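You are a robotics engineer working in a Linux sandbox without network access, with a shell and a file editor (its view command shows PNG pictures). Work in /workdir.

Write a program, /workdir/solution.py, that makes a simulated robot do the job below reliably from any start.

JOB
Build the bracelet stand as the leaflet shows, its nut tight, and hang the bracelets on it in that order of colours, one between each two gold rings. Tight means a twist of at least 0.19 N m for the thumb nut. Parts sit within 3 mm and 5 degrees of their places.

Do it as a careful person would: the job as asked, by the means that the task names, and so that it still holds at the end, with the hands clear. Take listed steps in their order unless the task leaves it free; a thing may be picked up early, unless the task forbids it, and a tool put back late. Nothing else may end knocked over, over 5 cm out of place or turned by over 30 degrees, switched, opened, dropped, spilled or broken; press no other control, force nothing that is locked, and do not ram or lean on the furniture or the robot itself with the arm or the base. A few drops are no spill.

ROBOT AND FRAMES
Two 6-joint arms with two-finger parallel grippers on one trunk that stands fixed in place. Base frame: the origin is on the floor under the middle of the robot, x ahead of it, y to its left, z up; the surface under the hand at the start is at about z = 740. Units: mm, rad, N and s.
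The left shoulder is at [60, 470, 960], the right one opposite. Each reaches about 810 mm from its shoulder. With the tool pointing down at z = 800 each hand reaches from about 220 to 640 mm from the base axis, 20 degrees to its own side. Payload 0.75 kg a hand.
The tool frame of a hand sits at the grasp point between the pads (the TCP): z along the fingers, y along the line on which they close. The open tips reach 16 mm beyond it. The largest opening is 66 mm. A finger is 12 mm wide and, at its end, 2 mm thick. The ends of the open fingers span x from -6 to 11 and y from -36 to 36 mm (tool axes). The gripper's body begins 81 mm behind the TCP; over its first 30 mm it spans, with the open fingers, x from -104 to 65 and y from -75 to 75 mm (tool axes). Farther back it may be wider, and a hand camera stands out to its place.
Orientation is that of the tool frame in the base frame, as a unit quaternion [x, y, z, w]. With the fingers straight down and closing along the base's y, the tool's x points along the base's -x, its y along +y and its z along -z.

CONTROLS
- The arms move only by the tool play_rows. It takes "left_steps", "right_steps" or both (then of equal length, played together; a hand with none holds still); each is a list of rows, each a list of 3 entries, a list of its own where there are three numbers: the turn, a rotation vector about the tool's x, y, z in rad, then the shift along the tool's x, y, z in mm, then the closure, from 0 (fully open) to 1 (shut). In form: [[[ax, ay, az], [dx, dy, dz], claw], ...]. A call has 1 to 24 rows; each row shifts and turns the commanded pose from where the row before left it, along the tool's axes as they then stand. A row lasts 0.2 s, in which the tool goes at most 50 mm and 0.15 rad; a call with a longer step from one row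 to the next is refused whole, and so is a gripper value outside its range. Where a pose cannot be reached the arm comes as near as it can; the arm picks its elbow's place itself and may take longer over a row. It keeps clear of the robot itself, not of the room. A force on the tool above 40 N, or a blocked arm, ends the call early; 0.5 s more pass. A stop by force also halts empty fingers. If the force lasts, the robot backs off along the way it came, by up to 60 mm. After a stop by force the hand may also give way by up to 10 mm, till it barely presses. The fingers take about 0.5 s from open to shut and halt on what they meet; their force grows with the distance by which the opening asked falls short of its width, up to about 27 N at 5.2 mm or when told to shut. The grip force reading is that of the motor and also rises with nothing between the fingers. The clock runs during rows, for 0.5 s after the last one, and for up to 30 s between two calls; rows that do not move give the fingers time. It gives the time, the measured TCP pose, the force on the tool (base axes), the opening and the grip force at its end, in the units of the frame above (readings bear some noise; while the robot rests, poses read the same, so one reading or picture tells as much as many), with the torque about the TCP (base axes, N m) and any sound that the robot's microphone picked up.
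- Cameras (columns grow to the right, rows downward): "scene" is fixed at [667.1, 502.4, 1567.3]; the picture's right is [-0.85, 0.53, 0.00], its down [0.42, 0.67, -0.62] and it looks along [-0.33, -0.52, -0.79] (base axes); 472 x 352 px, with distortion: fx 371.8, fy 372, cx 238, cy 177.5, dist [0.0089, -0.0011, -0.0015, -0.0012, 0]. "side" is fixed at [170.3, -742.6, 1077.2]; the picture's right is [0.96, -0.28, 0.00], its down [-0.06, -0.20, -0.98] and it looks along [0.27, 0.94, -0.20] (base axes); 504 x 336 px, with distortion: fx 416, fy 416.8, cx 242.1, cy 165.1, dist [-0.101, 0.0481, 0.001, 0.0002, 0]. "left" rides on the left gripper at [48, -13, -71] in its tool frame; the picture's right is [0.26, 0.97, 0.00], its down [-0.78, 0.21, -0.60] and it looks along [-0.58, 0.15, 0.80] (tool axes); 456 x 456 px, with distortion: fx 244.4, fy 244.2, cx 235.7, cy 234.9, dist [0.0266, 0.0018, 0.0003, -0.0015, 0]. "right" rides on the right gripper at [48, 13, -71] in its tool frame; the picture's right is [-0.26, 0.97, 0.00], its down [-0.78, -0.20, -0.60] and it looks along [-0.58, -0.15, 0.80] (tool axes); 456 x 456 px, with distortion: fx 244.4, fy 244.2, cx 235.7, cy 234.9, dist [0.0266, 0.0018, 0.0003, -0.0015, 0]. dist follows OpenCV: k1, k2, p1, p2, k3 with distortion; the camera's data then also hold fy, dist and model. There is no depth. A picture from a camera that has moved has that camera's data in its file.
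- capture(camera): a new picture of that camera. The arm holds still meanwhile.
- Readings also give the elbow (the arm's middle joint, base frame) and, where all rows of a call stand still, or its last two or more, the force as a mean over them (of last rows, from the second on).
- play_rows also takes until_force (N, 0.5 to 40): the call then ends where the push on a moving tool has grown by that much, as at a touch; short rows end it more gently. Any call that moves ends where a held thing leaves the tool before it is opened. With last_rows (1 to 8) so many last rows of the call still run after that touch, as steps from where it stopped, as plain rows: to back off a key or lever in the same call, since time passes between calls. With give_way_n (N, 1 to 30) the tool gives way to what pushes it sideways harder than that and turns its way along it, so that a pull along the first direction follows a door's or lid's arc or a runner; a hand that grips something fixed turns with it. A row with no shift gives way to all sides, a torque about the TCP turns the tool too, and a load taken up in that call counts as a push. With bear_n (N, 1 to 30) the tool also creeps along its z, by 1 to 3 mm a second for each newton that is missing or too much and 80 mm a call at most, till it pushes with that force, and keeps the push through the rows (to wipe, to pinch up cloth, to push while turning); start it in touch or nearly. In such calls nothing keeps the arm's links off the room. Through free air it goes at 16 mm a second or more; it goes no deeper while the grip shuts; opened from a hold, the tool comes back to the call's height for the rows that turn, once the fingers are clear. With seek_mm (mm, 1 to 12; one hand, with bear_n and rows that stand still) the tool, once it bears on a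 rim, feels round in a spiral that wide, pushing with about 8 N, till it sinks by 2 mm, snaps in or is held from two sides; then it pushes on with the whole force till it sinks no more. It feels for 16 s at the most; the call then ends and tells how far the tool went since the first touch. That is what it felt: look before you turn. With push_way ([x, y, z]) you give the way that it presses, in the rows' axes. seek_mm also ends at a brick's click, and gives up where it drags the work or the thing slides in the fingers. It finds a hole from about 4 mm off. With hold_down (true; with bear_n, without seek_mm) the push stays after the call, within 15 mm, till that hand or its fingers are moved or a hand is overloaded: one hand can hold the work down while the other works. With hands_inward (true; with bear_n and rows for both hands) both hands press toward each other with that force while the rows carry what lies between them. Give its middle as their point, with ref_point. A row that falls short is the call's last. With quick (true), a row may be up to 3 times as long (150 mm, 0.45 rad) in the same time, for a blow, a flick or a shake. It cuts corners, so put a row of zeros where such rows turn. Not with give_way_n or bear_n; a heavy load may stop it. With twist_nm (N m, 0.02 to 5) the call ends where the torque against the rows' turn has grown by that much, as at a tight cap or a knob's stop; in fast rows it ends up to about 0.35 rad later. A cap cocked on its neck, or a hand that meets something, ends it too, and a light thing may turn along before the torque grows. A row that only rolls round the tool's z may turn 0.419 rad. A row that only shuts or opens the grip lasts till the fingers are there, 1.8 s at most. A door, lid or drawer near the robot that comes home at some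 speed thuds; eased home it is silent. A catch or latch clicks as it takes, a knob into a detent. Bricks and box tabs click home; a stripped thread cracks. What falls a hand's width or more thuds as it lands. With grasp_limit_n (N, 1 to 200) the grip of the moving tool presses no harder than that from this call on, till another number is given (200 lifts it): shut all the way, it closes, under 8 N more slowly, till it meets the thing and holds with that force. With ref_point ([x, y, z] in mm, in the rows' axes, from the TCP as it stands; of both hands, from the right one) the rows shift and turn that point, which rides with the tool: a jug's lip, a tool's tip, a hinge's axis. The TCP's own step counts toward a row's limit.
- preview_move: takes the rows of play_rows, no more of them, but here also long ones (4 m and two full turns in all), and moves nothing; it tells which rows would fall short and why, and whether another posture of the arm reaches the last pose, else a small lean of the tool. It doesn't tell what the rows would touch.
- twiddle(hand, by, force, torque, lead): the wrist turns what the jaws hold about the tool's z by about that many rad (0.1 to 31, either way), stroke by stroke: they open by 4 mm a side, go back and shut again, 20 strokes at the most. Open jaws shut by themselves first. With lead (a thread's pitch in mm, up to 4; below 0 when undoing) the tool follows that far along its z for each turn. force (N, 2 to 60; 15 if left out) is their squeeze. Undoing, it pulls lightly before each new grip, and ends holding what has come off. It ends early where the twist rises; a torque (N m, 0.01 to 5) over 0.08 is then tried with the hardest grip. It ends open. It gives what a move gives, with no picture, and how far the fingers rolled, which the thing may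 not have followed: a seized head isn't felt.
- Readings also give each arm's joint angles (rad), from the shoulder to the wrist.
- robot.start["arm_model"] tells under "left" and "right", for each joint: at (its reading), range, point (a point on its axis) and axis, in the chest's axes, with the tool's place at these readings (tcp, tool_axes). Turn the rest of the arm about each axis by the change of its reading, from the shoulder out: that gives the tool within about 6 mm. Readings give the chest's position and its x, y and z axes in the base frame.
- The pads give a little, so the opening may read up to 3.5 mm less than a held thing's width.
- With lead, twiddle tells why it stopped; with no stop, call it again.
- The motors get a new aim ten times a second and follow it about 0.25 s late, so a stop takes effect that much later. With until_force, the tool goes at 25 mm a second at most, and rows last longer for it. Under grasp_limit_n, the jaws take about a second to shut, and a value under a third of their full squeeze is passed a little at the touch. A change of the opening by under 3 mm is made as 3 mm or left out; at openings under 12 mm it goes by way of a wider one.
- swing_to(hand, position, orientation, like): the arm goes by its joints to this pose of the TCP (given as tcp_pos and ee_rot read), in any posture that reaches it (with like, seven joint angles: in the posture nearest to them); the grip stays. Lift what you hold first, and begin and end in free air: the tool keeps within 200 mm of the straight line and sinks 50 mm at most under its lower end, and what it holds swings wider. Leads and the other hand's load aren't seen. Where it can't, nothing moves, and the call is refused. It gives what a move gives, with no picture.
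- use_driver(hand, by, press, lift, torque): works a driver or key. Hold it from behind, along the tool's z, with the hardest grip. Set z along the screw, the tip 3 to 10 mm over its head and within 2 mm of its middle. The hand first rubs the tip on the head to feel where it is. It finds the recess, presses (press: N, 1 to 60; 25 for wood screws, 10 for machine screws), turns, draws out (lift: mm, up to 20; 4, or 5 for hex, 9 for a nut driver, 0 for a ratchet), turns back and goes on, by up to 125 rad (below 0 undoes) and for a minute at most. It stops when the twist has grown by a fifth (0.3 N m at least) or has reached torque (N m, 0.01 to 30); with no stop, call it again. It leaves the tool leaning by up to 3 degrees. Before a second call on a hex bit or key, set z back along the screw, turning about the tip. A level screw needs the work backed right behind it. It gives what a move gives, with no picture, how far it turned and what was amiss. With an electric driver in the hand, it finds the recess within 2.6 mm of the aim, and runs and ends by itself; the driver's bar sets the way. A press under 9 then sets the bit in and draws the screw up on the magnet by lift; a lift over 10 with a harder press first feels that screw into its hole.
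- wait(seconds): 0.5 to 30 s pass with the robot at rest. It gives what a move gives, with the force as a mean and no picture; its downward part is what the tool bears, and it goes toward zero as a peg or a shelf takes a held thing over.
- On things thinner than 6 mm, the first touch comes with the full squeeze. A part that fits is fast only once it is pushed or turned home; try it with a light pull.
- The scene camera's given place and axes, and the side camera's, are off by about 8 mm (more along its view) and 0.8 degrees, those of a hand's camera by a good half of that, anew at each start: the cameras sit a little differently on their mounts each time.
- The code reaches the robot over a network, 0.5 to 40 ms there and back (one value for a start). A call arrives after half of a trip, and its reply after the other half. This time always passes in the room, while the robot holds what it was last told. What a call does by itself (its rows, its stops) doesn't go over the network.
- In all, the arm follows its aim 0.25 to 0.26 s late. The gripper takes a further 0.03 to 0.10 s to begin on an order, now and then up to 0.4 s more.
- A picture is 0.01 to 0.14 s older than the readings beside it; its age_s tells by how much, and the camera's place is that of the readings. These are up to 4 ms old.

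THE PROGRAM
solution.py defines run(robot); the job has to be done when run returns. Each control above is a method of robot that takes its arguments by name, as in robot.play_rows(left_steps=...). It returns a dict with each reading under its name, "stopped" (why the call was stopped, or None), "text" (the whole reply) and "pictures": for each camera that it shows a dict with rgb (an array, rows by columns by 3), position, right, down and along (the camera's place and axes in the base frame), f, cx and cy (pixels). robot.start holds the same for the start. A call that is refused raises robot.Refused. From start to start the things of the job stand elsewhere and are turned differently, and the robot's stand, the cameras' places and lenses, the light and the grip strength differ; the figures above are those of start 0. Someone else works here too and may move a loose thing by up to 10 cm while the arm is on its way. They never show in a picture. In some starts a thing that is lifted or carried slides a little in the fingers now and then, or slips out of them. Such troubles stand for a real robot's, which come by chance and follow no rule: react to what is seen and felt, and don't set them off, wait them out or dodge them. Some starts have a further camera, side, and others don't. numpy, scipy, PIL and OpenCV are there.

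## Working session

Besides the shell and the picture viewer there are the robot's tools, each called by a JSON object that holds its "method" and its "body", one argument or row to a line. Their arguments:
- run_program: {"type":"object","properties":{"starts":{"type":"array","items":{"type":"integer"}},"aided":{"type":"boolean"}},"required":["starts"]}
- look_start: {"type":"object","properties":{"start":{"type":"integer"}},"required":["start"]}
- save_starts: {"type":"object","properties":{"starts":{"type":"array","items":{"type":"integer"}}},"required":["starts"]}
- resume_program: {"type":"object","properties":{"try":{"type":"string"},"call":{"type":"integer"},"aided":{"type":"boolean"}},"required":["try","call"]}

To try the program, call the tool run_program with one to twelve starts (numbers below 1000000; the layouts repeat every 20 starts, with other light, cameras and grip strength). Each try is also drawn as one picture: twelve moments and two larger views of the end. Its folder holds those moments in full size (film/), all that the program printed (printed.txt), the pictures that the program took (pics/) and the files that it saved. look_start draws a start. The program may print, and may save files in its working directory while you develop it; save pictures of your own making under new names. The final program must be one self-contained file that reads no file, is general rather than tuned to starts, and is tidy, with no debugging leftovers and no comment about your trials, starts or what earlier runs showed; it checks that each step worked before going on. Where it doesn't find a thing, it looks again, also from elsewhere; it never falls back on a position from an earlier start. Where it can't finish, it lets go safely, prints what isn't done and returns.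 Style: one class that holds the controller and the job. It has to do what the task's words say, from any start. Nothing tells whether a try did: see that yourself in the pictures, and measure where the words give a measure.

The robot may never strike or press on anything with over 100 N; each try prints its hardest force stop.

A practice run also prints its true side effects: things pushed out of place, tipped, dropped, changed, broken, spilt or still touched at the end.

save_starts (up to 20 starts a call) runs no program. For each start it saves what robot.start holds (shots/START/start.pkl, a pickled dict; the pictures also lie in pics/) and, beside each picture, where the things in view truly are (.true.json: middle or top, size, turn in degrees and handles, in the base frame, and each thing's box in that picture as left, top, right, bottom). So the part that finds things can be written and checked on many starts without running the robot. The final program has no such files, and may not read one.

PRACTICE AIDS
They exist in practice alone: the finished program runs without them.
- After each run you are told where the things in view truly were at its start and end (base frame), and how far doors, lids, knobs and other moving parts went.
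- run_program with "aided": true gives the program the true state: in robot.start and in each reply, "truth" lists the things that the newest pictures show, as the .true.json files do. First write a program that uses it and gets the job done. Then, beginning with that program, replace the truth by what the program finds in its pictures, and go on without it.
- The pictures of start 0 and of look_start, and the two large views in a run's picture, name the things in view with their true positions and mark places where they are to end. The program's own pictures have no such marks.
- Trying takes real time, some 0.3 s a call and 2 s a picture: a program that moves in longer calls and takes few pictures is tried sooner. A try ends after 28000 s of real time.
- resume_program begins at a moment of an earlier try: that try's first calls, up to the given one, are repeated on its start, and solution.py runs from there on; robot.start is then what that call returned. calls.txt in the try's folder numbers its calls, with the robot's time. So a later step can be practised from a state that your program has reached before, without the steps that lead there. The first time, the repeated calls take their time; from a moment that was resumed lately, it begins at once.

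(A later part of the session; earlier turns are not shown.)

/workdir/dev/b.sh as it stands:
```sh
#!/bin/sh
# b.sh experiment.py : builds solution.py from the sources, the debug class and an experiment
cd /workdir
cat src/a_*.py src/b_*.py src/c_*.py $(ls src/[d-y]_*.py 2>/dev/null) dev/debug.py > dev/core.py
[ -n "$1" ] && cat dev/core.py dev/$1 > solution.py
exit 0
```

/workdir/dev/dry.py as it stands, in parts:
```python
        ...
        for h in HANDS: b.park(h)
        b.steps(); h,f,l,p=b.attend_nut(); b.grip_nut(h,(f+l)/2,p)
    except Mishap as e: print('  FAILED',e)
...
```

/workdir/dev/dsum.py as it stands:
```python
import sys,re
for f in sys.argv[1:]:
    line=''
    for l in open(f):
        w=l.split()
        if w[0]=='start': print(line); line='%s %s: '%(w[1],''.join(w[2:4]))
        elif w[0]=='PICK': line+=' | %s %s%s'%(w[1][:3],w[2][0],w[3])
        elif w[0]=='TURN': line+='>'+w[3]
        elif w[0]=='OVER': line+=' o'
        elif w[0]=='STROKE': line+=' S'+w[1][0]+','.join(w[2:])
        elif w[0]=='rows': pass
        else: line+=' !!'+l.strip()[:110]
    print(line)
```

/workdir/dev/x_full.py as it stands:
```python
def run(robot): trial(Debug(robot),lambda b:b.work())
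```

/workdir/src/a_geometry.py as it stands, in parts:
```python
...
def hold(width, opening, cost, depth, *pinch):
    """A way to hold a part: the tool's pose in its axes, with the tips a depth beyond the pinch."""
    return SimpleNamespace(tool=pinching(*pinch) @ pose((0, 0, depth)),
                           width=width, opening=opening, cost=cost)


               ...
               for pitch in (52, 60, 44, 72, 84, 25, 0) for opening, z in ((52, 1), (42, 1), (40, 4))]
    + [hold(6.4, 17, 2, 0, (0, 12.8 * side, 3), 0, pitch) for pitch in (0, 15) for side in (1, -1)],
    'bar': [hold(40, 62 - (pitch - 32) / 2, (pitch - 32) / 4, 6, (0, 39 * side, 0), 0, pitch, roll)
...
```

```bash
cd /workdir; python - <<'E'
def sub(p,a,b):
    s=open(p).read(); assert s.count(a)==1,(p,a,s.count(a)); open(p,'w').write(s.replace(a,b))
g='/workdir/src/a_geometry.py'
sub(g,'''    + [hold(6.4, 17,''','''    + [hold(45, opening, 4 + abs(pitch - 52) / 8 + (62 - opening) / 4, 4, (0, 0, z), 45, pitch)
       for pitch in (52, 60, 72, 84, 38) for opening, z in ((62, 2), (54, 4))]
    + [hold(6.4, 17,''')
E
dev/b.sh x_full.py; cd v; export OMP_NUM_THREADS=1 OPENBLAS_NUM_THREADS=1; sed -i 's/b.steps(); h,f,l,p=b.attend_nut(); b.grip_nut(h,(f+l)\/2,p)/b.steps() if not os.environ.get("SL") else (b.mount("post"),b.mount("sleeve"))/' ../dev/dry.py; (SL=1 python ../dev/dry.py 2 4 6 9 1 5 16 > d1.txt 2>&1 & SL=1 python ../dev/dry.py 10 14 18 7 0 8 15 > d2.txt 2>&1; wait); python ../dev/dsum.py d1.txt d2.txt; grep -h "sleeve" d1.txt | head -20
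```

```text
2 [435.35.:  | pos r12.1>13.7 | sle l-8.2>-7.8 !!PUT sleeve 11.784476806869598 [105. 270.   8.] | sle l11.8>13.9
4 [435.35.:  | pos r12.1>13.7 | sle l-11.4>-7.1 !!PUT sleeve 7.541706611766126 [-105.  240.    8.] | sle l7.5>7.3
6 [435.85.:  | pos r9.5>11.1 | sle r-30.7>-inf !!PUT sleeve -8.83313040681157 [-120. -165.    8.] | sle l-8.8>-inf !!PUT sleeve 9.055732293123704 [120. 165.   8.] | sle l9.1>13.9
9 [485.35.:  | pos r6.4>7.9 | sle l-9.0>-inf !!PUT sleeve 11.688236123876123 [-120.  255.    8.] | sle l11.7>14.0
1 [535.35.:  | pos r7.2>9.7 | sle l1.8>7.5
5 [535.35.:  | pos r7.2>9.7 | sle l6.6>7.5
16 [535.35.:  | pos r7.2>9.7 | sle l7.3>7.5

10 [435.35.:  | pos r12.1>13.7 | sle r-8.6>-7.7 !!PUT sleeve 10.61263129373651 [-120. -255.    8.] | sle r10.6>12.3
14 [435.35.:  | pos r12.1>13.7 | sle l0.4>5.7
18 [435.85.:  | pos r9.5>11.1 | sle l7.6>7.3
7 [485.85.:  | pos r6.9>10.6 | sle l4.2>4.6
0 [435.35.:  | pos r12.1>13.7 | sle l10.2>13.9
8 [435.35.:  | pos r12.1>13.7 | sle l11.9>13.9
15 [435.35.:  | pos r12.1>13.7 | sle l11.4>13.9
     PICK sleeve left -8.2 [ 5.5 -6.7 -5.1] [-45.0, 301.0, 4.0, -21.18, -7.29, -37.53]
     TURN sleeve left -7.8 width 31
     PUT sleeve 11.784476806869598 [105. 270.   8.]
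     PICK sleeve left 11.8 [ 3.9 -6.8 -6.2] [105.0, 270.0, 8.0, -0.0, -0.0, -60.0]
     TURN sleeve left 13.9 width 31
     PICK sleeve left -11.4 [ 4.5 -5.3 -7.2] [165.0, 294.0, -4.0, 0.0, 0.0, -50.0]
     TURN sleeve left -7.1 width 31
     PUT sleeve 7.541706611766126 [-105.  240.    8.]
     PICK sleeve left 7.5 [ 3.9  6.8 -6.2] [-105.0, 240.0, 8.0, 0.0, -0.0, 60.0]
     TURN sleeve left 7.3 width 31
     PICK sleeve right -30.7 [ 2.9  5.8 -7.6] [151.0, -116.0, 3.0, -25.1, 23.82, -90.5]
     TURN sleeve right -inf width 44
     PUT sleeve -8.83313040681157 [-120. -165.    8.]
     PICK sleeve left -8.8 [ 1.3 -2.2 -9.7] [-120.0, -165.0, 8.0, 0.0, -0.0, -60.0]
     TURN sleeve left -inf width 5.4
     PUT sleeve 9.055732293123704 [120. 165.   8.]
     PICK sleeve left 9.1 [ 0.  -7.9 -6.2] [120.0, 165.0, 8.0, -0.0, 0.0, -90.0]
     TURN sleeve left 13.9 width 31
     PICK sleeve left -9.0 [ 2.5 -0.5 -9.7] [-22.0, 103.0, 8.0, 0.0, 0.0, 78.0]
     TURN sleeve left -inf width 5.4
```

```bash
cd /workdir; ls; wc -l src/*.py dev/debug.py; cat dev/b.sh; cat dev/x_full.py; cat dev/lg.sh
```

```text
all_true.txt
dev
pics
runs
shots
solution.py
src
src_030
start0
v
  462 src/a_geometry.py
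  174 src/b_pictures.py
  486 src/c_core.py
  137 src/d_find.py
  192 src/e_hands.py
  280 src/f_job.py
   95 dev/debug.py
 1826 total
#!/bin/sh
# b.sh experiment.py : builds solution.py from the sources, the debug class and an experiment
cd /workdir
cat src/a_*.py src/b_*.py src/c_*.py $(ls src/[d-y]_*.py 2>/dev/null) dev/debug.py > dev/core.py
[ -n "$1" ] && cat dev/core.py dev/$1 > solution.py
exit 0
def run(robot): trial(Debug(robot),lambda b:b.work())
#!/bin/sh
grep -v -e '  move' -e '  pic' /workdir/runs/$1/log.txt | cut -c1-${2:-150}
```

```bash
cd /workdir; cat src/a_geometry.py src/b_pictures.py
```

```text
"""Builds the bracelet stand and hangs the bracelets on it. Units: mm, rad, N, s."""
from contextlib import suppress
from itertools import product
from operator import itemgetter
from types import SimpleNamespace

import cv2
import numpy as np
from numpy.linalg import norm
from scipy.ndimage import gaussian_filter1d
from scipy.optimize import linear_sum_assignment
from scipy.sparse.csgraph import dijkstra
from scipy.spatial import ConvexHull
from scipy.spatial.transform import Rotation

# ---------------------------------------------------------------- poses (4 x 4 matrices)

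UP = np.array([0., 0., 1.])
DEG = np.pi / 180


def pose(place=(0, 0, 0), axes=np.eye(3)):
    matrix = np.eye(4)
    matrix[:3, :3], matrix[:3, 3] = axes, place
    return matrix


def cross_matrix(v):
    return np.array([[0, -v[2], v[1]], [v[2], 0, -v[0]], [-v[1], v[0], 0]])


def turn(*vector):
    """The rotation matrix of a rotation vector."""
    angle = norm(vector) + 1e-12
    k = cross_matrix(vector) / angle
    return np.eye(3) + np.sin(angle) * k + (1 - np.cos(angle)) * k @ k


def inverse(a):
    return pose(-a[:3, :3].T @ a[:3, 3], a[:3, :3].T)


def motion(vector):
    """The pose of a six-vector: a shift and a rotation vector."""
    return pose(vector[:3], turn(*vector[3:]))


def between(a, b):
    """The six-vector that leads from pose a to pose b, in the axes of a."""
    step = inverse(a) @ b
    return np.r_[step[:3, 3], Rotation.from_matrix(step[:3, :3]).as_rotvec()]


def apply(a, points):
    return np.asarray(points, float) @ a[:3, :3].T + a[:3, 3]


def adjoint(a):
    axes = a[:3, :3]
    return np.block([[axes, cross_matrix(a[:3, 3]) @ axes], [np.zeros((3, 3)), axes]])


def raised(a, height):
    return pose(UP * height) @ a


def spun(degrees):
    return pose(axes=turn(0, 0, degrees * DEG))


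def yaw_of(a, axis=0):
    """The heading of an axis of a pose, in degrees."""
    return np.arctan2(a[1, axis], a[0, axis]) / DEG


def unit(v):
    return v / (norm(v, axis=-1, keepdims=True) + 1e-12)


def tool_axes(yaw, pitch, roll=0):
    """Fingers leaning from straight down by pitch, toward yaw, then rolled. In degrees."""
    return (turn(0, 0, yaw * DEG) @ turn(0, -pitch * DEG, 0) @ np.diag([-1., 1., -1.])
            @ turn(0, 0, roll * DEG))


def spread(shift, angle):
    """The covariance of a pose, from standard deviations in mm and degrees."""
    return np.diag(np.r_[np.ones(3) * shift, np.ones(3) * angle * DEG] ** 2)


# ---------------------------------------------------------------- the arms

HANDS = ('left', 'right')
SIDE = {'left': 1, 'right': -1}
OTHER = {'left': 'right', 'right': 'left'}
SHOULDER = {hand: np.array([60., 470. * SIDE[hand], 960.]) for hand in HANDS}
JOINT_SIGNS = {'left': np.array([-1, 1, 1, -1, 1, -1]), 'right': np.ones(6)}
JOINT_LOW = np.array([-3.0, -1.75, 0.08, -3.0, 0.15, -3.0])
JOINT_HIGH = np.array([3.0, 1.17, 3.0, 3.0, 2.14, 3.0])
UPPER_ARM = np.array([60., 0., 300.])
FOREARM = 300.
WRIST_TO_TCP = 199.8
WIDEST = 66.
PINCH = np.array([4., 0., 15.])


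def chain(hand, q):
    """The tool's pose at the joint angles q, each joint's axis, and a point on each axis."""
    waist = turn(0, 0, q[0])
    upper, lower = waist @ turn(0, q[1], 0), waist @ turn(0, q[1] + q[2], 0)
    rolled = lower @ turn(0, 0, q[3])
    tool = rolled @ turn(0, q[4], 0) @ turn(0, 0, q[5])
    elbow = SHOULDER[hand] + upper @ UPPER_ARM
    wrist = elbow + lower[:, 2] * FOREARM
    axes = np.array([UP, waist[:, 1], waist[:, 1], lower[:, 2], rolled[:, 1], tool[:, 2]])
    points = np.array([SHOULDER[hand], SHOULDER[hand], elbow, wrist, wrist, wrist])
    return pose(wrist + tool[:, 2] * WRIST_TO_TCP, tool), axes, points


def stretch(hand, tool):
    """How far the wrist is from the shoulder."""
    return norm(apply(tool, [0, 0, -WRIST_TO_TCP]) - SHOULDER[hand])


def joint_angles(hand, tool):
    """The joint angles for a tool pose, or None. The wrist always bends the same way, because the
    arm cannot be led through the posture in which it is straight."""
    wrist = apply(tool, [0, 0, -WRIST_TO_TCP]) - SHOULDER[hand]
    span, upper = norm(wrist), norm(UPPER_ARM)
    if not 150 < span < 603:
        return None
    waist, lean = np.arctan2(wrist[1], wrist[0]), np.arccos(wrist[2] / span)
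    shoulder = (lean - np.arccos((upper ** 2 + span ** 2 - FOREARM ** 2) / (2 * upper * span))
                - np.arctan2(UPPER_ARM[0], UPPER_ARM[2]))
    forearm = lean + np.arccos((FOREARM ** 2 + span ** 2 - upper ** 2) / (2 * FOREARM * span))
    rest = (turn(0, 0, waist) @ turn(0, forearm, 0)).T @ tool[:3, :3]
    q = np.array([waist, shoulder, forearm - shoulder, np.arctan2(rest[1, 2], rest[0, 2]),
                  np.arccos(np.clip(rest[2, 2], -1, 1)), np.arctan2(rest[2, 1], -rest[2, 0])])
    return q if np.all((JOINT_LOW < q) & (q < JOINT_HIGH)) else None


def reaching(hand, tool):
    """Joint angles that bring the fingertips to their place in a tool pose. Where the arm is a
    little too short for it, the tool leans."""
    for _ in range(3):
        wrist = -PINCH - WRIST_TO_TCP * UP
        lever = np.cross(wrist, unit(apply(inverse(tool), SHOULDER[hand]) - PINCH - wrist))
        angle = np.clip((stretch(hand, tool) - 602) / (norm(lever) + 1), 0, 3 * DEG)
        tool = tool @ pose(PINCH, turn(*unit(lever) * angle)) @ pose(-PINCH)
    q = joint_angles(hand, tool)
    if q is None:
        raise Mishap('a place is out of reach')
    return q


def weight_torques(hand, q):
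    """About what the arm's own weight asks of each joint (N m)."""
    tool, axes, points = chain(hand, q)
    shoulder, elbow, wrist = points[1:4]
    links = ((0.8, 0.3 * shoulder + 0.7 * elbow, 2), (0.75, 0.45 * elbow + 0.55 * wrist, 3),
             (0.95, apply(tool, [-12, 0, -125]), 6))
    torques = np.zeros(6)
    for mass, centre, joints in links:
        lever = centre - points[:joints]
        torques[:joints] += 9.81e-3 * mass * (lever[:, 0] * axes[:joints, 1]
                                              - lever[:, 1] * axes[:joints, 0])
    return torques


# ---------------------------------------------------------------- shapes

PLANES = 14
BEAD_RADIUS, RING_RADIUS, BEADS = 4.8, 32.7, 20


def corners(x, y, z):
    """The corners of a box. Each extent is a pair of limits or a half width."""
    return np.array(list(product(*[e if np.ndim(e) else (-e, e) for e in (x, y, z)])), float)


def box_edges(x, y, z, bottom=True):
    c = corners(x, y, z)
    return [(c[i], c[i | bit]) for i in range(8) for bit in (1, 2, 4)
            if not i & bit and (bottom or (i | bit) & 1)]


def outline(points):
    return list(zip(points, np.roll(points, -1, axis=0)))


def rectangle(x, y, z):
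    return outline(corners(x, y, (z, z))[[0, 2, 6, 4]])


def circle(radius, axis, at, count=24):
    """Points round the y (1) or z (2) axis, at a place along it."""
    angles = np.arange(count) * 2 * np.pi / count
    return np.insert(radius * np.c_[np.cos(angles), np.sin(angles)], axis, at, axis=1)


def drum(radius, axis, start, end):
    return np.vstack([circle(radius, axis, start, 12), circle(radius, axis, end, 12)])


def around(centre, half):
    return centre - half, centre + half


def skin(points, spacing):
    """Points on the surface of the convex hull of points."""
    found = [points]
    for triangle in points[ConvexHull(points).simplices]:
        n = int(norm(triangle - np.roll(triangle, 1, axis=0), axis=1).max() / spacing) + 1
        found.append(np.array([(i, j, n - i - j) for i in range(n + 1)
                               for j in range(n + 1 - i)]) @ triangle / n)
    found = np.vstack(found)
    return found[np.unique(np.round(found / spacing), axis=0, return_index=True)[1].tolist()
                 + list(range(len(points)))]


def shape(solids=(), edges=(), rods=(), beads=(), spacing=6):
    """A rigid thing: convex solids and beads that hide and collide, and what a camera sees of it.

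    Edges are pairs of points; rods (two points and a radius) and beads show their outlines."""
    beads = np.reshape(beads, (-1, 3))
    planes = np.tile([0, 0, 0, -1e6], (len(solids) + len(beads), PLANES, 1))
    centres = [(points.min(0) + points.max(0)) / 2 for points in solids]
    for k, points in enumerate(solids):
        faces = np.unique(ConvexHull(points).equations.round(4), axis=0)
        planes[k, :len(faces)] = faces
    radii = [norm(points - centre, axis=1).max() for points, centre in zip(solids, centres)]
    points = [skin(points, spacing) for points in solids]
    points += [beads + BEAD_RADIUS * way for way in np.r_[np.eye(3), -np.eye(3)]]
    return SimpleNamespace(planes=planes, centres=np.array(centres + list(beads)),
                           radii=np.array(radii + [BEAD_RADIUS] * len(beads)),
                           size=norm(np.ptp(np.vstack(points), axis=0)),
                           points=np.vstack(points), edges=np.reshape(edges, (-1, 2, 3)),
                           rods=[(np.array(a), np.array(b), r) for a, b, r in rods], beads=beads)


# The kit. The board's origin is on its mat, the foot's at the mouth of its hole, the post's at its
# lower end, and that of every other part in its middle.
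TABLE = -12.
FOOT_HEIGHT, HOLE_DEPTH = 26., 20.
SHAFT_TOP, TENON_TOP, STUD_TOP = 135., 173., 185.
GOLD_RINGS = (23., 55., 87., 119.)
NUT_SEAT = 28.
RACK_X, RACK_TOP, RING_HEIGHT = -8., 28., 40.
SLOTS = (145., 195., 245., -145., -195., -245.)
ON_BOARD = {'foot': (60, 0, FOOT_HEIGHT), 'post': (103, -210, 2), 'bar': (-105, 0, 28)}


def board_edge(x, y):
    """How far a place lies beyond the board's edge."""
    return np.maximum(abs(x) - 140, abs(y) - 290)


def resting_poses(x, y, half, yaws):
    """How a small square part may lie near a place, each way with its covariance: flat on the board,
    flat on the table, or leaning from the board's edge down to the table."""
    beyond = board_edge(x, y)
    outward = np.array([np.sign(x), 0, 0] if beyond == abs(x) - 140 else [0, np.sign(y), 0])
    edge = pose((x, y, 0) - beyond * outward, np.c_[outward, np.cross(UP, outward), UP])
    for yaw in yaws:
        reach = half * (abs(np.cos(yaw * DEG)) + abs(np.sin(yaw * DEG)))
        ways = [(-out, 8, 0) for out in range(3, 300, 9)]
        ways += [(reach + out, 8 + TABLE, 0) for out in range(3, 300, 9)]
        ways += [(-TABLE / np.tan(tilt) - reach * np.cos(tilt) + 8 * np.sin(tilt),
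                  TABLE + reach * np.sin(tilt) + 8 * np.cos(tilt), tilt)
                 for tilt in np.array([19, 25, 32, 40]) * DEG]
        for out, z, tilt in ways:
            if abs(out - beyond) < 12:
                doubt = spread((1.5, 5, 0.7), (3, 3, 7)) if tilt else spread((3, 5, 0.3), (0.3, 0.3, 7))
                axes = adjoint(spun(-yaw))
                yield edge @ pose((out, 0, z), turn(0, tilt, 0)) @ spun(yaw), axes @ doubt @ axes.T


def board_shape():
    blocks = [(around(RACK_X, 47), around(195 * s, 70), (0, RACK_TOP)) for s in (1, -1)]
    blocks += [(around(103, 25), around(-210, 25), (0, 22))]
    blocks += [(around(-105 + 24.5 * a, 3.5), around(71 * b, 6), (0, 30))
               for a, b in product((1, -1), repeat=2)]
    edges = rectangle(138, 287.5, 0)
    edges += [edge for block in blocks for edge in box_edges(*block, bottom=False)]
    edges += [edge for y in SLOTS
              for edge in rectangle(around(RACK_X, 39.3), around(y, 5.9), RACK_TOP)]
    return shape([corners(*block) for block in blocks + [(140, 290, (TABLE, 0))]], edges,
                 spacing=40)


def bar_shape():
    bands = [s * y + side for s, y, side in product((1, -1), GOLD_RINGS[1:], (1.4, -1.4))]
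    edges = box_edges(20, 17, 20) + rectangle(6.65, 6.65, 20) + rectangle(6.65, 6.65, -20)
    edges += [edge for y in bands for edge in outline(circle(20.4, 1, y, 20))]
    return shape([corners(20, 17, 20), drum(20, 1, 17, 128), drum(20, 1, -128, -17)], edges,
                 [((0, 26 * s, 0), (0, 116 * s, 0), 20) for s in (1, -1)], spacing=8)


def sleeve_shape():
    walls = [(16, (9.6, 16), 8), (16, (-16, -9.6), 8), ((9.6, 16), 16, 8), ((-16, -9.6), 16, 8)]
    return shape([corners(*wall) for wall in walls],
                 box_edges(16, 16, 8) + rectangle(9.6, 9.6, 8) + rectangle(9.6, 9.6, -8))


def post_shape():
    shaft, tenon = (9, 9, (0, SHAFT_TOP)), (6, 6, (SHAFT_TOP, TENON_TOP))
    return shape([corners(*shaft), corners(*tenon), drum(3, 2, TENON_TOP, STUD_TOP)],
                 box_edges(*shaft) + box_edges(*tenon, bottom=False) + outline(circle(2.8, 2, STUD_TOP, 6)),
                 [((0, 0, TENON_TOP), (0, 0, STUD_TOP), 3)])


def nut_shape():
    rims = ((13.2, 8, 16), (13.2, -3, 16), (8.5, -8, 12), (3, 8, 8), (3, -8, 8))
    return shape([drum(13.2, 2, -3, 8), drum(8.5, 2, -8, -3)],
                 [edge for radius, z, count in rims for edge in outline(circle(radius, 2, z, count))],
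                 [((0, 0, -3), (0, 0, 8), 13.3), ((0, 0, -8), (0, 0, -3), 8.5)])


SHAPES = {
    'board': board_shape(),
    'foot': shape([corners(50, 80, (-FOOT_HEIGHT, 0))],
                  box_edges(50, 80, (-FOOT_HEIGHT, -0.3), bottom=False) + rectangle(9.65, 9.65, 0),
                  spacing=40),
    'post': post_shape(),
    'sleeve': sleeve_shape(),
    'bar': bar_shape(),
    'nut': nut_shape(),
}

# The leaflet's order, as each bracelet's place along the bar (to the left of the post).
BAYS = {'green': -39., 'yellow': 39., 'blue': -71., 'orange': 71., 'purple': -103., 'red': 103.}
HUES = {'green': 135, 'yellow': 52, 'blue': 222, 'orange': 25, 'purple': 280, 'red': 358}
SHAPES.update(dict.fromkeys(BAYS, shape(beads=circle(RING_RADIUS, 1, 0, BEADS))))

# The gripper. A finger's shape has its pad at y = 0; it lies on the side of y that its sign tells.
TIP = 16.
FINGER = np.array([(9, -0.1, TIP), (9, 1.6, TIP), (-1, -0.1, TIP), (-1, 1.6, TIP),
                   (19.1, 5.2, -35), (19.1, 24, -35), (-19.2, 4.9, -35), (-19.2, 24, -35),
                   (22, 7.5, -62), (22, 30, -52), (-27, 6.5, -55), (-27, 30, -55)])


def pinching(place, *angles):
    """The tool pose whose fingertips meet at a place; the angles are those of tool_axes."""
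    axes = tool_axes(*angles)
    return pose(place - axes @ PINCH, axes)


def hold(width, opening, cost, depth, *pinch):
    """A way to hold a part: the tool's pose in its axes, with the tips a depth beyond the pinch."""
    return SimpleNamespace(tool=pinching(*pinch) @ pose((0, 0, depth)),
                           width=width, opening=opening, cost=cost)


def spins(count):
    return [spun(360 * k / count) for k in range(count)]


SYMMETRIES = {'post': spins(4), 'sleeve': spins(4), 'bar': spins(2), 'nut': spins(24)}
SYMMETRIES.update(dict.fromkeys(BAYS, [pose(axes=turn(0, 2 * np.pi * k / BEADS, 0)) @ spin
                                       for k in range(BEADS) for spin in spins(2)]))
HOLDS = {
    'post': [hold(25, 45, abs(pitch - 62) / 5, 3, (0, 0, 62), 45, pitch) for pitch in (62, 52, 72)]
    + [hold(18, 40, 3, 3, (0, 0, z), 0, pitch) for z in (62, 85) for pitch in (62, 75)],
    'sleeve': [hold(32, opening, abs(pitch - 52) / 8 + (52 - opening) / 4, 1, (0, 0, z), 0, pitch)
               for pitch in (52, 60, 44, 72, 84, 25, 0) for opening, z in ((52, 1), (42, 1), (40, 4))]
    + [hold(45, opening, 4 + abs(pitch - 52) / 8 + (62 - opening) / 4, 4, (0, 0, z), 45, pitch)
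       for pitch in (52, 60, 72, 84, 38) for opening, z in ((62, 2), (54, 4))]
    + [hold(6.4, 17, 2, 0, (0, 12.8 * side, 3), 0, pitch) for pitch in (0, 15) for side in (1, -1)],
    'bar': [hold(40, 62 - (pitch - 32) / 2, (pitch - 32) / 4, 6, (0, 39 * side, 0), 0, pitch, roll)
            for pitch in (32, 40, 46) for side in (1, -1) for roll in (90, -90)],
    'nut': [hold(26, opening, abs(pitch - 48) / 8 + (44 - opening) / 4, 3, (0, 0, 3), 0, pitch)
            for pitch in (48, 56, 38, 15) for opening in (44, 36)],
}
HOLDS.update(dict.fromkeys(BAYS, [hold(9.6, 30, 0, 4, (-RING_RADIUS, 0, 0), 0, 90)]))


def heights(*levels):
    return [pose((0, 0, z)) for z in levels]


# What each part goes onto, and the poses in that thing's axes through which it gets there.
ONTO = {'post': 'foot', 'sleeve': 'post', 'bar': 'post', 'nut': 'bar', **dict.fromkeys(BAYS, 'bar')}
COURSES = {'post': heights(25, 0, -HOLE_DEPTH),
           'sleeve': heights(STUD_TOP + 30, STUD_TOP + 10, STUD_TOP - 15, SHAFT_TOP + 8, 110, 70, 40,
                             HOLE_DEPTH + 8),
           'bar': heights(STUD_TOP + 45, STUD_TOP + 25, TENON_TOP + 20, 175, 162, SHAFT_TOP + 20),
           'nut': heights(65, 50, 38) + [pose((0, 0, 33)) @ spun(-yaw) for yaw in (0, 35, 70)]}
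COURSES.update({name: [pose((0, y * np.sign(bay), 0)) for y in (170, 145, 116, abs(bay))]
                + [pose((0, bay, -7.5))] for name, bay in BAYS.items()})

# For the parts that are pushed on: the pose of the course at which the two meet, what the free hand
# has to see of that, and its line of sight (its widest heading, its dip and its length).
MOUTHS = {'post': (1, corners(10, 10, (0.5, 40)), 60, 30, 140),
          'sleeve': (3, corners(16, 16, (115, 165)), 80, 10, 140),
          'bar': (2, corners(20, 17, (150, 215)), 20, 0, 150),
          'nut': (2, corners(13, 13, (22, 55)), 70, 5, 120)}


def finger_shape(sign):
    points = FINGER * (1, sign, 1)
    knuckle = drum(9.5, 1, 5 * sign, 28 * sign) + (21, 0, -51.5)
    carriage = corners(21, sorted((6 * sign, 29 * sign)), (-81, -55))
    return shape([points[:8], points[4:], knuckle, carriage], points[[[0, 2], [1, 5], [2, 6]]],
                 spacing=4)


def palm_shape(side):
    blocks = [(22, 75, (-111, -81)), ((-66, -20), 18, (-130, -81)), ((-112, -62), 23, (-135, -95)),
              (32, 32, (-225, -111)), ((20, 66), sorted((-2 * side, -27 * side)), (-92, -66))]
    return shape([corners(*block) for block in blocks], spacing=10)


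FINGERS = {sign: finger_shape(sign) for sign in (1, -1)}
PALMS = {hand: palm_shape(SIDE[hand]) for hand in HANDS}
LINK = shape([drum(30, 2, 0, FOREARM)], spacing=25)

# What else there is to keep clear of. In the board's axes: the table, the wall, the row of leaflets
# and the neighbouring job. In the base frame: the robot's own beam and mast.
SURROUNDINGS = shape([corners((-195, 600), (-1500, 620), (TABLE - 60, TABLE)),
                      corners(900, (620, 700), (-300, 900)),
                      np.vstack([corners((195, 400), (-1500, 310), (TABLE, TABLE)),
                                 corners((250, 400), (-1500, 310), (260, 260))]),
                      corners((-195, 600), (-1500, -520), (TABLE, 120))], spacing=900)
TRUNK = shape([corners((-300, 170), 640, (700, 836)), corners((-200, 40), 60, (836, 1700))], spacing=900)


def gather(placed):
    """Joins the solids of several (shape, pose, margin) in the base frame."""
    planes = np.concatenate([thing.planes @ inverse(at) - (0, 0, 0, margin)
                             for thing, at, margin in placed])
    centres = np.concatenate([apply(at, thing.centres) for thing, at, _ in placed])
    radii = np.concatenate([thing.radii + margin for thing, _, margin in placed])
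    return planes, centres, radii


def hidden(eye, points, solids):
    """Which points cannot be seen from the eye."""
    planes, centres, radii = solids
    rays, to_centres = points - eye, centres - eye
    lengths = norm(rays, axis=1)
    along = np.clip(unit(rays) @ to_centres.T, 0, lengths[:, None] - 0.3)
    miss = (to_centres ** 2).sum(1) - 2 * along * (unit(rays) @ to_centres.T) + along ** 2
    ray, solid = np.nonzero(miss < radii ** 2)
    rate = np.einsum('nkc,nc->nk', planes[solid, :, :3], rays[ray]) + 1e-12
    crossing = -(planes[solid] @ np.r_[eye, 1]) / rate
    enters = np.where(rate < 0, crossing, 0).max(1, initial=0)
    leaves = np.where(rate > 0, crossing, 1).min(1, initial=1)
    return np.isin(np.arange(len(points)), ray[enters < leaves])


def gap(points, solids, limit=40.):
    """The least distance from the points to the solids, up to the limit."""
    planes, centres, radii = solids
    near = norm(np.clip(centres, points.min(0), points.max(0)) - centres, axis=1) < radii + limit
    planes, centres, radii = planes[near], centres[near], radii[near]
    squares = (points ** 2).sum(1)[:, None] - 2 * points @ centres.T + (centres ** 2).sum(1)
    point, solid = np.nonzero(squares < (radii + limit) ** 2)
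    flat = np.einsum('nkc,nc->nk', planes[solid, :, :3], points[point]) + planes[solid, :, 3]
    ball = np.sqrt(abs(squares[point, solid])) - radii[solid]
    return np.maximum(flat.max(1), ball).min(initial=limit)


# ---------------------------------------------------------------- pictures

def camera_pose(picture):
    axes = np.array([picture['right'], picture['down'], picture['along']]).T
    return pose(picture['position'], Rotation.from_matrix(axes).as_matrix())


def project(picture, points):
    """The pixels of points given in the camera's axes."""
    x, y = np.moveaxis(points[..., :2] / np.maximum(points[..., 2:], 1e-3), -1, 0)
    k1, k2, p1, p2, k3 = picture['dist']
    r2 = np.minimum(x * x + y * y, 2.5)
    scale = 1 + r2 * (k1 + r2 * (k2 + r2 * k3))
    u = x * scale + 2 * p1 * x * y + p2 * (r2 + 2 * x * x)
    v = y * scale + 2 * p2 * x * y + p1 * (r2 + 2 * y * y)
    return np.stack([picture['f'] * u + picture['cx'], picture['fy'] * v + picture['cy']], -1)


def in_view(picture, points, border=4):
    size = np.array(picture['rgb'].shape[1::-1])
    pixels = project(picture, points)
    return (points[..., 2] > 15) & np.all((pixels > border) & (pixels < size - 1 - border), -1)


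def pick(image, pixels):
    pixels = pixels.astype(np.float32)
    return cv2.remap(image, pixels[..., 0], pixels[..., 1], cv2.INTER_LINEAR,
                     borderMode=cv2.BORDER_REPLICATE)


def hue(colour):
    return cv2.cvtColor(np.float32([[colour]]), cv2.COLOR_RGB2HSV)[0, 0, 0]


def goldness(picture):
    """How golden each pixel is, from 0 to 1."""
    red, green, blue = np.moveaxis(np.log(cv2.GaussianBlur(picture['rgb'], (0, 0), 0.8) + 8.), 2, 0)
    glare = np.clip((green - 5.4) / 0.15, 0, 1)
    return (np.clip((2.5 + 3 * glare) * (green - blue) - 0.6 + 0.3 * glare, 0, 1)
            * (red > green - 0.05) * (red - green < 0.9 * (green - blue)))


def contour(picture, thing, eye, spacing):
    """Points along a shape's edges and outlines as seen from the eye, about spacing pixels apart.

    Also gives their tangents and the number of the line that each lies on."""
    lines = [thing.edges]
    for a, b, radius in thing.rods:
        axis = unit(b - a)
        out = eye - a - axis * ((eye - a) @ axis)
        ratio = min(radius / norm(out), 1)
        for side in (1, -1):
            way = ratio * unit(out) + side * np.sqrt(1 - ratio ** 2) * np.cross(axis, unit(out))
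            lines.append([(a + radius * way, b + radius * way)])
    lines = np.concatenate(lines)
    rays = unit(lines - eye)
    counts = (norm(rays[:, 0] - rays[:, 1], axis=1) * picture['f'] / spacing + 0.5).astype(int)
    line = np.repeat(np.arange(len(lines)), counts)
    share = (np.arange(len(line)) - np.repeat(np.cumsum(counts) - counts, counts) + 1)
    along = (lines[:, 1] - lines[:, 0])[line]
    points, tangents = lines[line, 0] + along * (share / (counts[line] + 1))[:, None], unit(along)
    if len(thing.beads):
        sight = unit(eye - thing.beads)[:, None]
        across = unit(np.cross(sight, (0.3, 0.1, 0.9)))
        ring = circle(1, 2, 0, 10)
        out = ring[:, :1] * across + ring[:, 1:2] * np.cross(sight, across)
        points = (thing.beads[:, None] + BEAD_RADIUS * out).reshape(-1, 3)
        tangents = np.cross(sight, out).reshape(-1, 3)
        line = np.repeat(np.arange(len(thing.beads)), len(ring))
    return points, tangents, line


def image_motion(picture, at, points, tangents):
    """Pixels and normals of contour points of a thing whose pose in the camera is at, and how
    the pixels move with that pose."""
    seen = apply(at, points)
    pixels = project(picture, seen)
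    along = unit(project(picture, apply(at, points + 0.1 * tangents)) - pixels)
    slopes = np.concatenate([np.broadcast_to(np.eye(2), (len(seen), 2, 2)),
                             -seen[:, :2, None] / seen[:, 2:, None]], axis=2)
    slopes = slopes * picture['f'] / seen[:, 2:, None] @ at[:3, :3]
    jacobian = np.concatenate([slopes, np.cross(points[:, None], slopes)], axis=2)
    return pixels, along @ [[0, 1], [-1, 0]], jacobian


def edge_strength(picture, level):
    """Edge strength above its surroundings, for eight normals, at 1 / 2 ** level of full size."""
    if 'strength' not in picture:
        image = cv2.GaussianBlur(np.log(picture['rgb'].astype(np.float32) + 15), (0, 0), 0.7)
        dx, dy = (cv2.Sobel(image, -1, *order, scale=1 / 8) for order in ((1, 0), (0, 1)))
        xx, xy, yy = (cv2.transform(a, np.ones((1, 3))) for a in (dx * dx, dx * dy, dy * dy))
        size = np.sqrt(xx + yy) + 1e-6
        size = size / (size + 0.03 + cv2.GaussianBlur(size, (0, 0), 4)) / size ** 2
        maps = [np.maximum((xx - yy) * np.cos(a) + 2 * xy * np.sin(a), 0) * size
                for a in np.arange(8, dtype=np.float32) * np.float32(np.pi / 4)]
        pyramid = [cv2.GaussianBlur(np.dstack(maps), (0, 0), 0.7)]
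        for _ in range(3):
            pyramid.append(cv2.pyrDown(pyramid[-1]))
        picture['strength'] = [(a - cv2.blur(a, (11, 11))) * 1.6 ** k for k, a in enumerate(pyramid)]
    return picture['strength'][level]


def rough_fits(picture, at, covariance, points, tangents, random):
    """Searches the poses that the covariance allows for those whose contour lies on edges."""
    pixels, normals, jacobian = image_motion(picture, at, points, tangents)
    bins = np.rint(np.arctan2(normals[:, 1], normals[:, 0]) * 8 / np.pi).astype(int) % 8
    moves = (jacobian @ np.linalg.cholesky(covariance)).reshape(-1, 6)
    _, sizes, modes = np.linalg.svd(moves / np.sqrt(len(points)), full_matrices=False)
    blur, tried = max(norm(sizes), 1.), random.normal(size=(2000, 6)) * 1.3 * (sizes > 0.4)
    while True:
        blur *= 0.6
        level = int(np.clip(np.log2(blur / 1.2), 0, 3))
        strength = edge_strength(picture, level)
        shifted = (pixels + (tried @ modes @ moves.T).reshape(len(tried), -1, 2)) / 2 ** level
        u, v = (np.clip(shifted[..., k] + 0.5, 0, strength.shape[1 - k] - 1).astype(int)
                for k in (0, 1))
        score = strength[v, u, bins].mean(1) - 0.001 * (tried ** 2).sum(1)
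        best = tried[np.argsort(-score)[:40]]
        if blur < 0.5:
            return at @ motion(np.linalg.cholesky(covariance) @ (best[:5].mean(0) @ modes))
        jitter = np.minimum(0.45 * blur / (sizes + 1e-9), 0.7) * (sizes > 0.4)
        tried = np.vstack([best, np.repeat(best, 20, axis=0) + random.normal(size=(800, 6)) * jitter])


def find_edges(picture, pixels, normals, reach):
    """Looks along each normal for the likeliest edge within reach: its pixel and its weight."""
    if 'linear' not in picture:
        picture['linear'] = (picture['rgb'].astype(np.float32) / 255) ** 2.2
    steps = np.arange(-reach - 2, reach + 2.1, 0.25)
    line = pixels[:, None] + normals[:, None] * steps[:, None]
    along = (normals @ [[0, 1], [-1, 0]])[:, None]
    profile = sum(pick(picture['linear'], line + k * along) for k in (-1, 0, 1)) / 3
    slope = 4 * norm(gaussian_filter1d(profile, 2, axis=1, order=1), axis=2)
    before, here, after = slope[:, :-2], slope[:, 1:-1], slope[:, 2:]
    steps = steps[1:-1]
    score = ((here >= before) & (here > after) & (abs(steps) <= reach)) * np.sqrt(here) \
        * np.exp(-0.5 * (steps / (0.6 * reach)) ** 2)
    index = np.arange(len(pixels)), score.argmax(1)
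    a, b, c = before[index], here[index], after[index]
    found = steps[index[1]] + 0.125 * np.clip((a - c) / (a - 2 * b + c - 1e-12), -1, 1)
    contrast = b / (norm(profile.mean(1), axis=1) + 0.02) * (score[index] > 0)
    return pixels + normals * found[:, None], np.clip((contrast - 0.05) / 0.15, 0, 1)


def fine_fit(picture, at, prior, covariance, points, tangents, line):
    """Fits a pose to the edges near its contour.

    Gives the pose, the information and the gradient about the prior, and the share that fitted."""
    stiffness = np.linalg.inv(covariance)
    crowd = np.bincount(line)[line]
    for reach, tolerance in ((3, 1.5), (2.5, 0.9), (2, 0.6), (2, 0.6)):
        pixels, normals, jacobian = image_motion(picture, at, points, tangents)
        found, weights = find_edges(picture, pixels, normals, reach)
        for _ in range(3):
            pixels, normals, jacobian = image_motion(picture, at, points, tangents)
            rows = np.einsum('nc,nck->nk', normals, jacobian)
            bias = 0.2 ** 2 + (0.12 * norm(rows[:, :3], axis=1)) ** 2
            errors = ((found - pixels) * normals).sum(1)
            agrees = weights / (1 + errors ** 2 / (tolerance ** 2 + bias)) ** 1.5
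            weighted = rows.T * agrees / (0.3 ** 2 + bias * (1 + crowd / 2))
            information, offset = weighted @ rows, between(prior, at)
            gradient = weighted @ errors + information @ offset
            at = at @ motion(np.linalg.solve(information + stiffness,
                                             weighted @ errors - stiffness @ offset))
    return SimpleNamespace(pose=at, information=information, gradient=gradient,
                           centre=points.mean(0), share=agrees.mean(), count=agrees.sum(), points=len(points))


def lasting_doubt(at, centre):
    """The covariance of what a fit gets wrong however many points it has: above all the distance
    of a thing, which it takes from its size."""
    sight, lever = np.r_[centre - inverse(at)[:3, 3], 0, 0, 0], adjoint(pose(centre))
    return np.outer(sight, sight) * 0.015 ** 2 + lever @ spread(0.12, 0.1) @ lever.T
```

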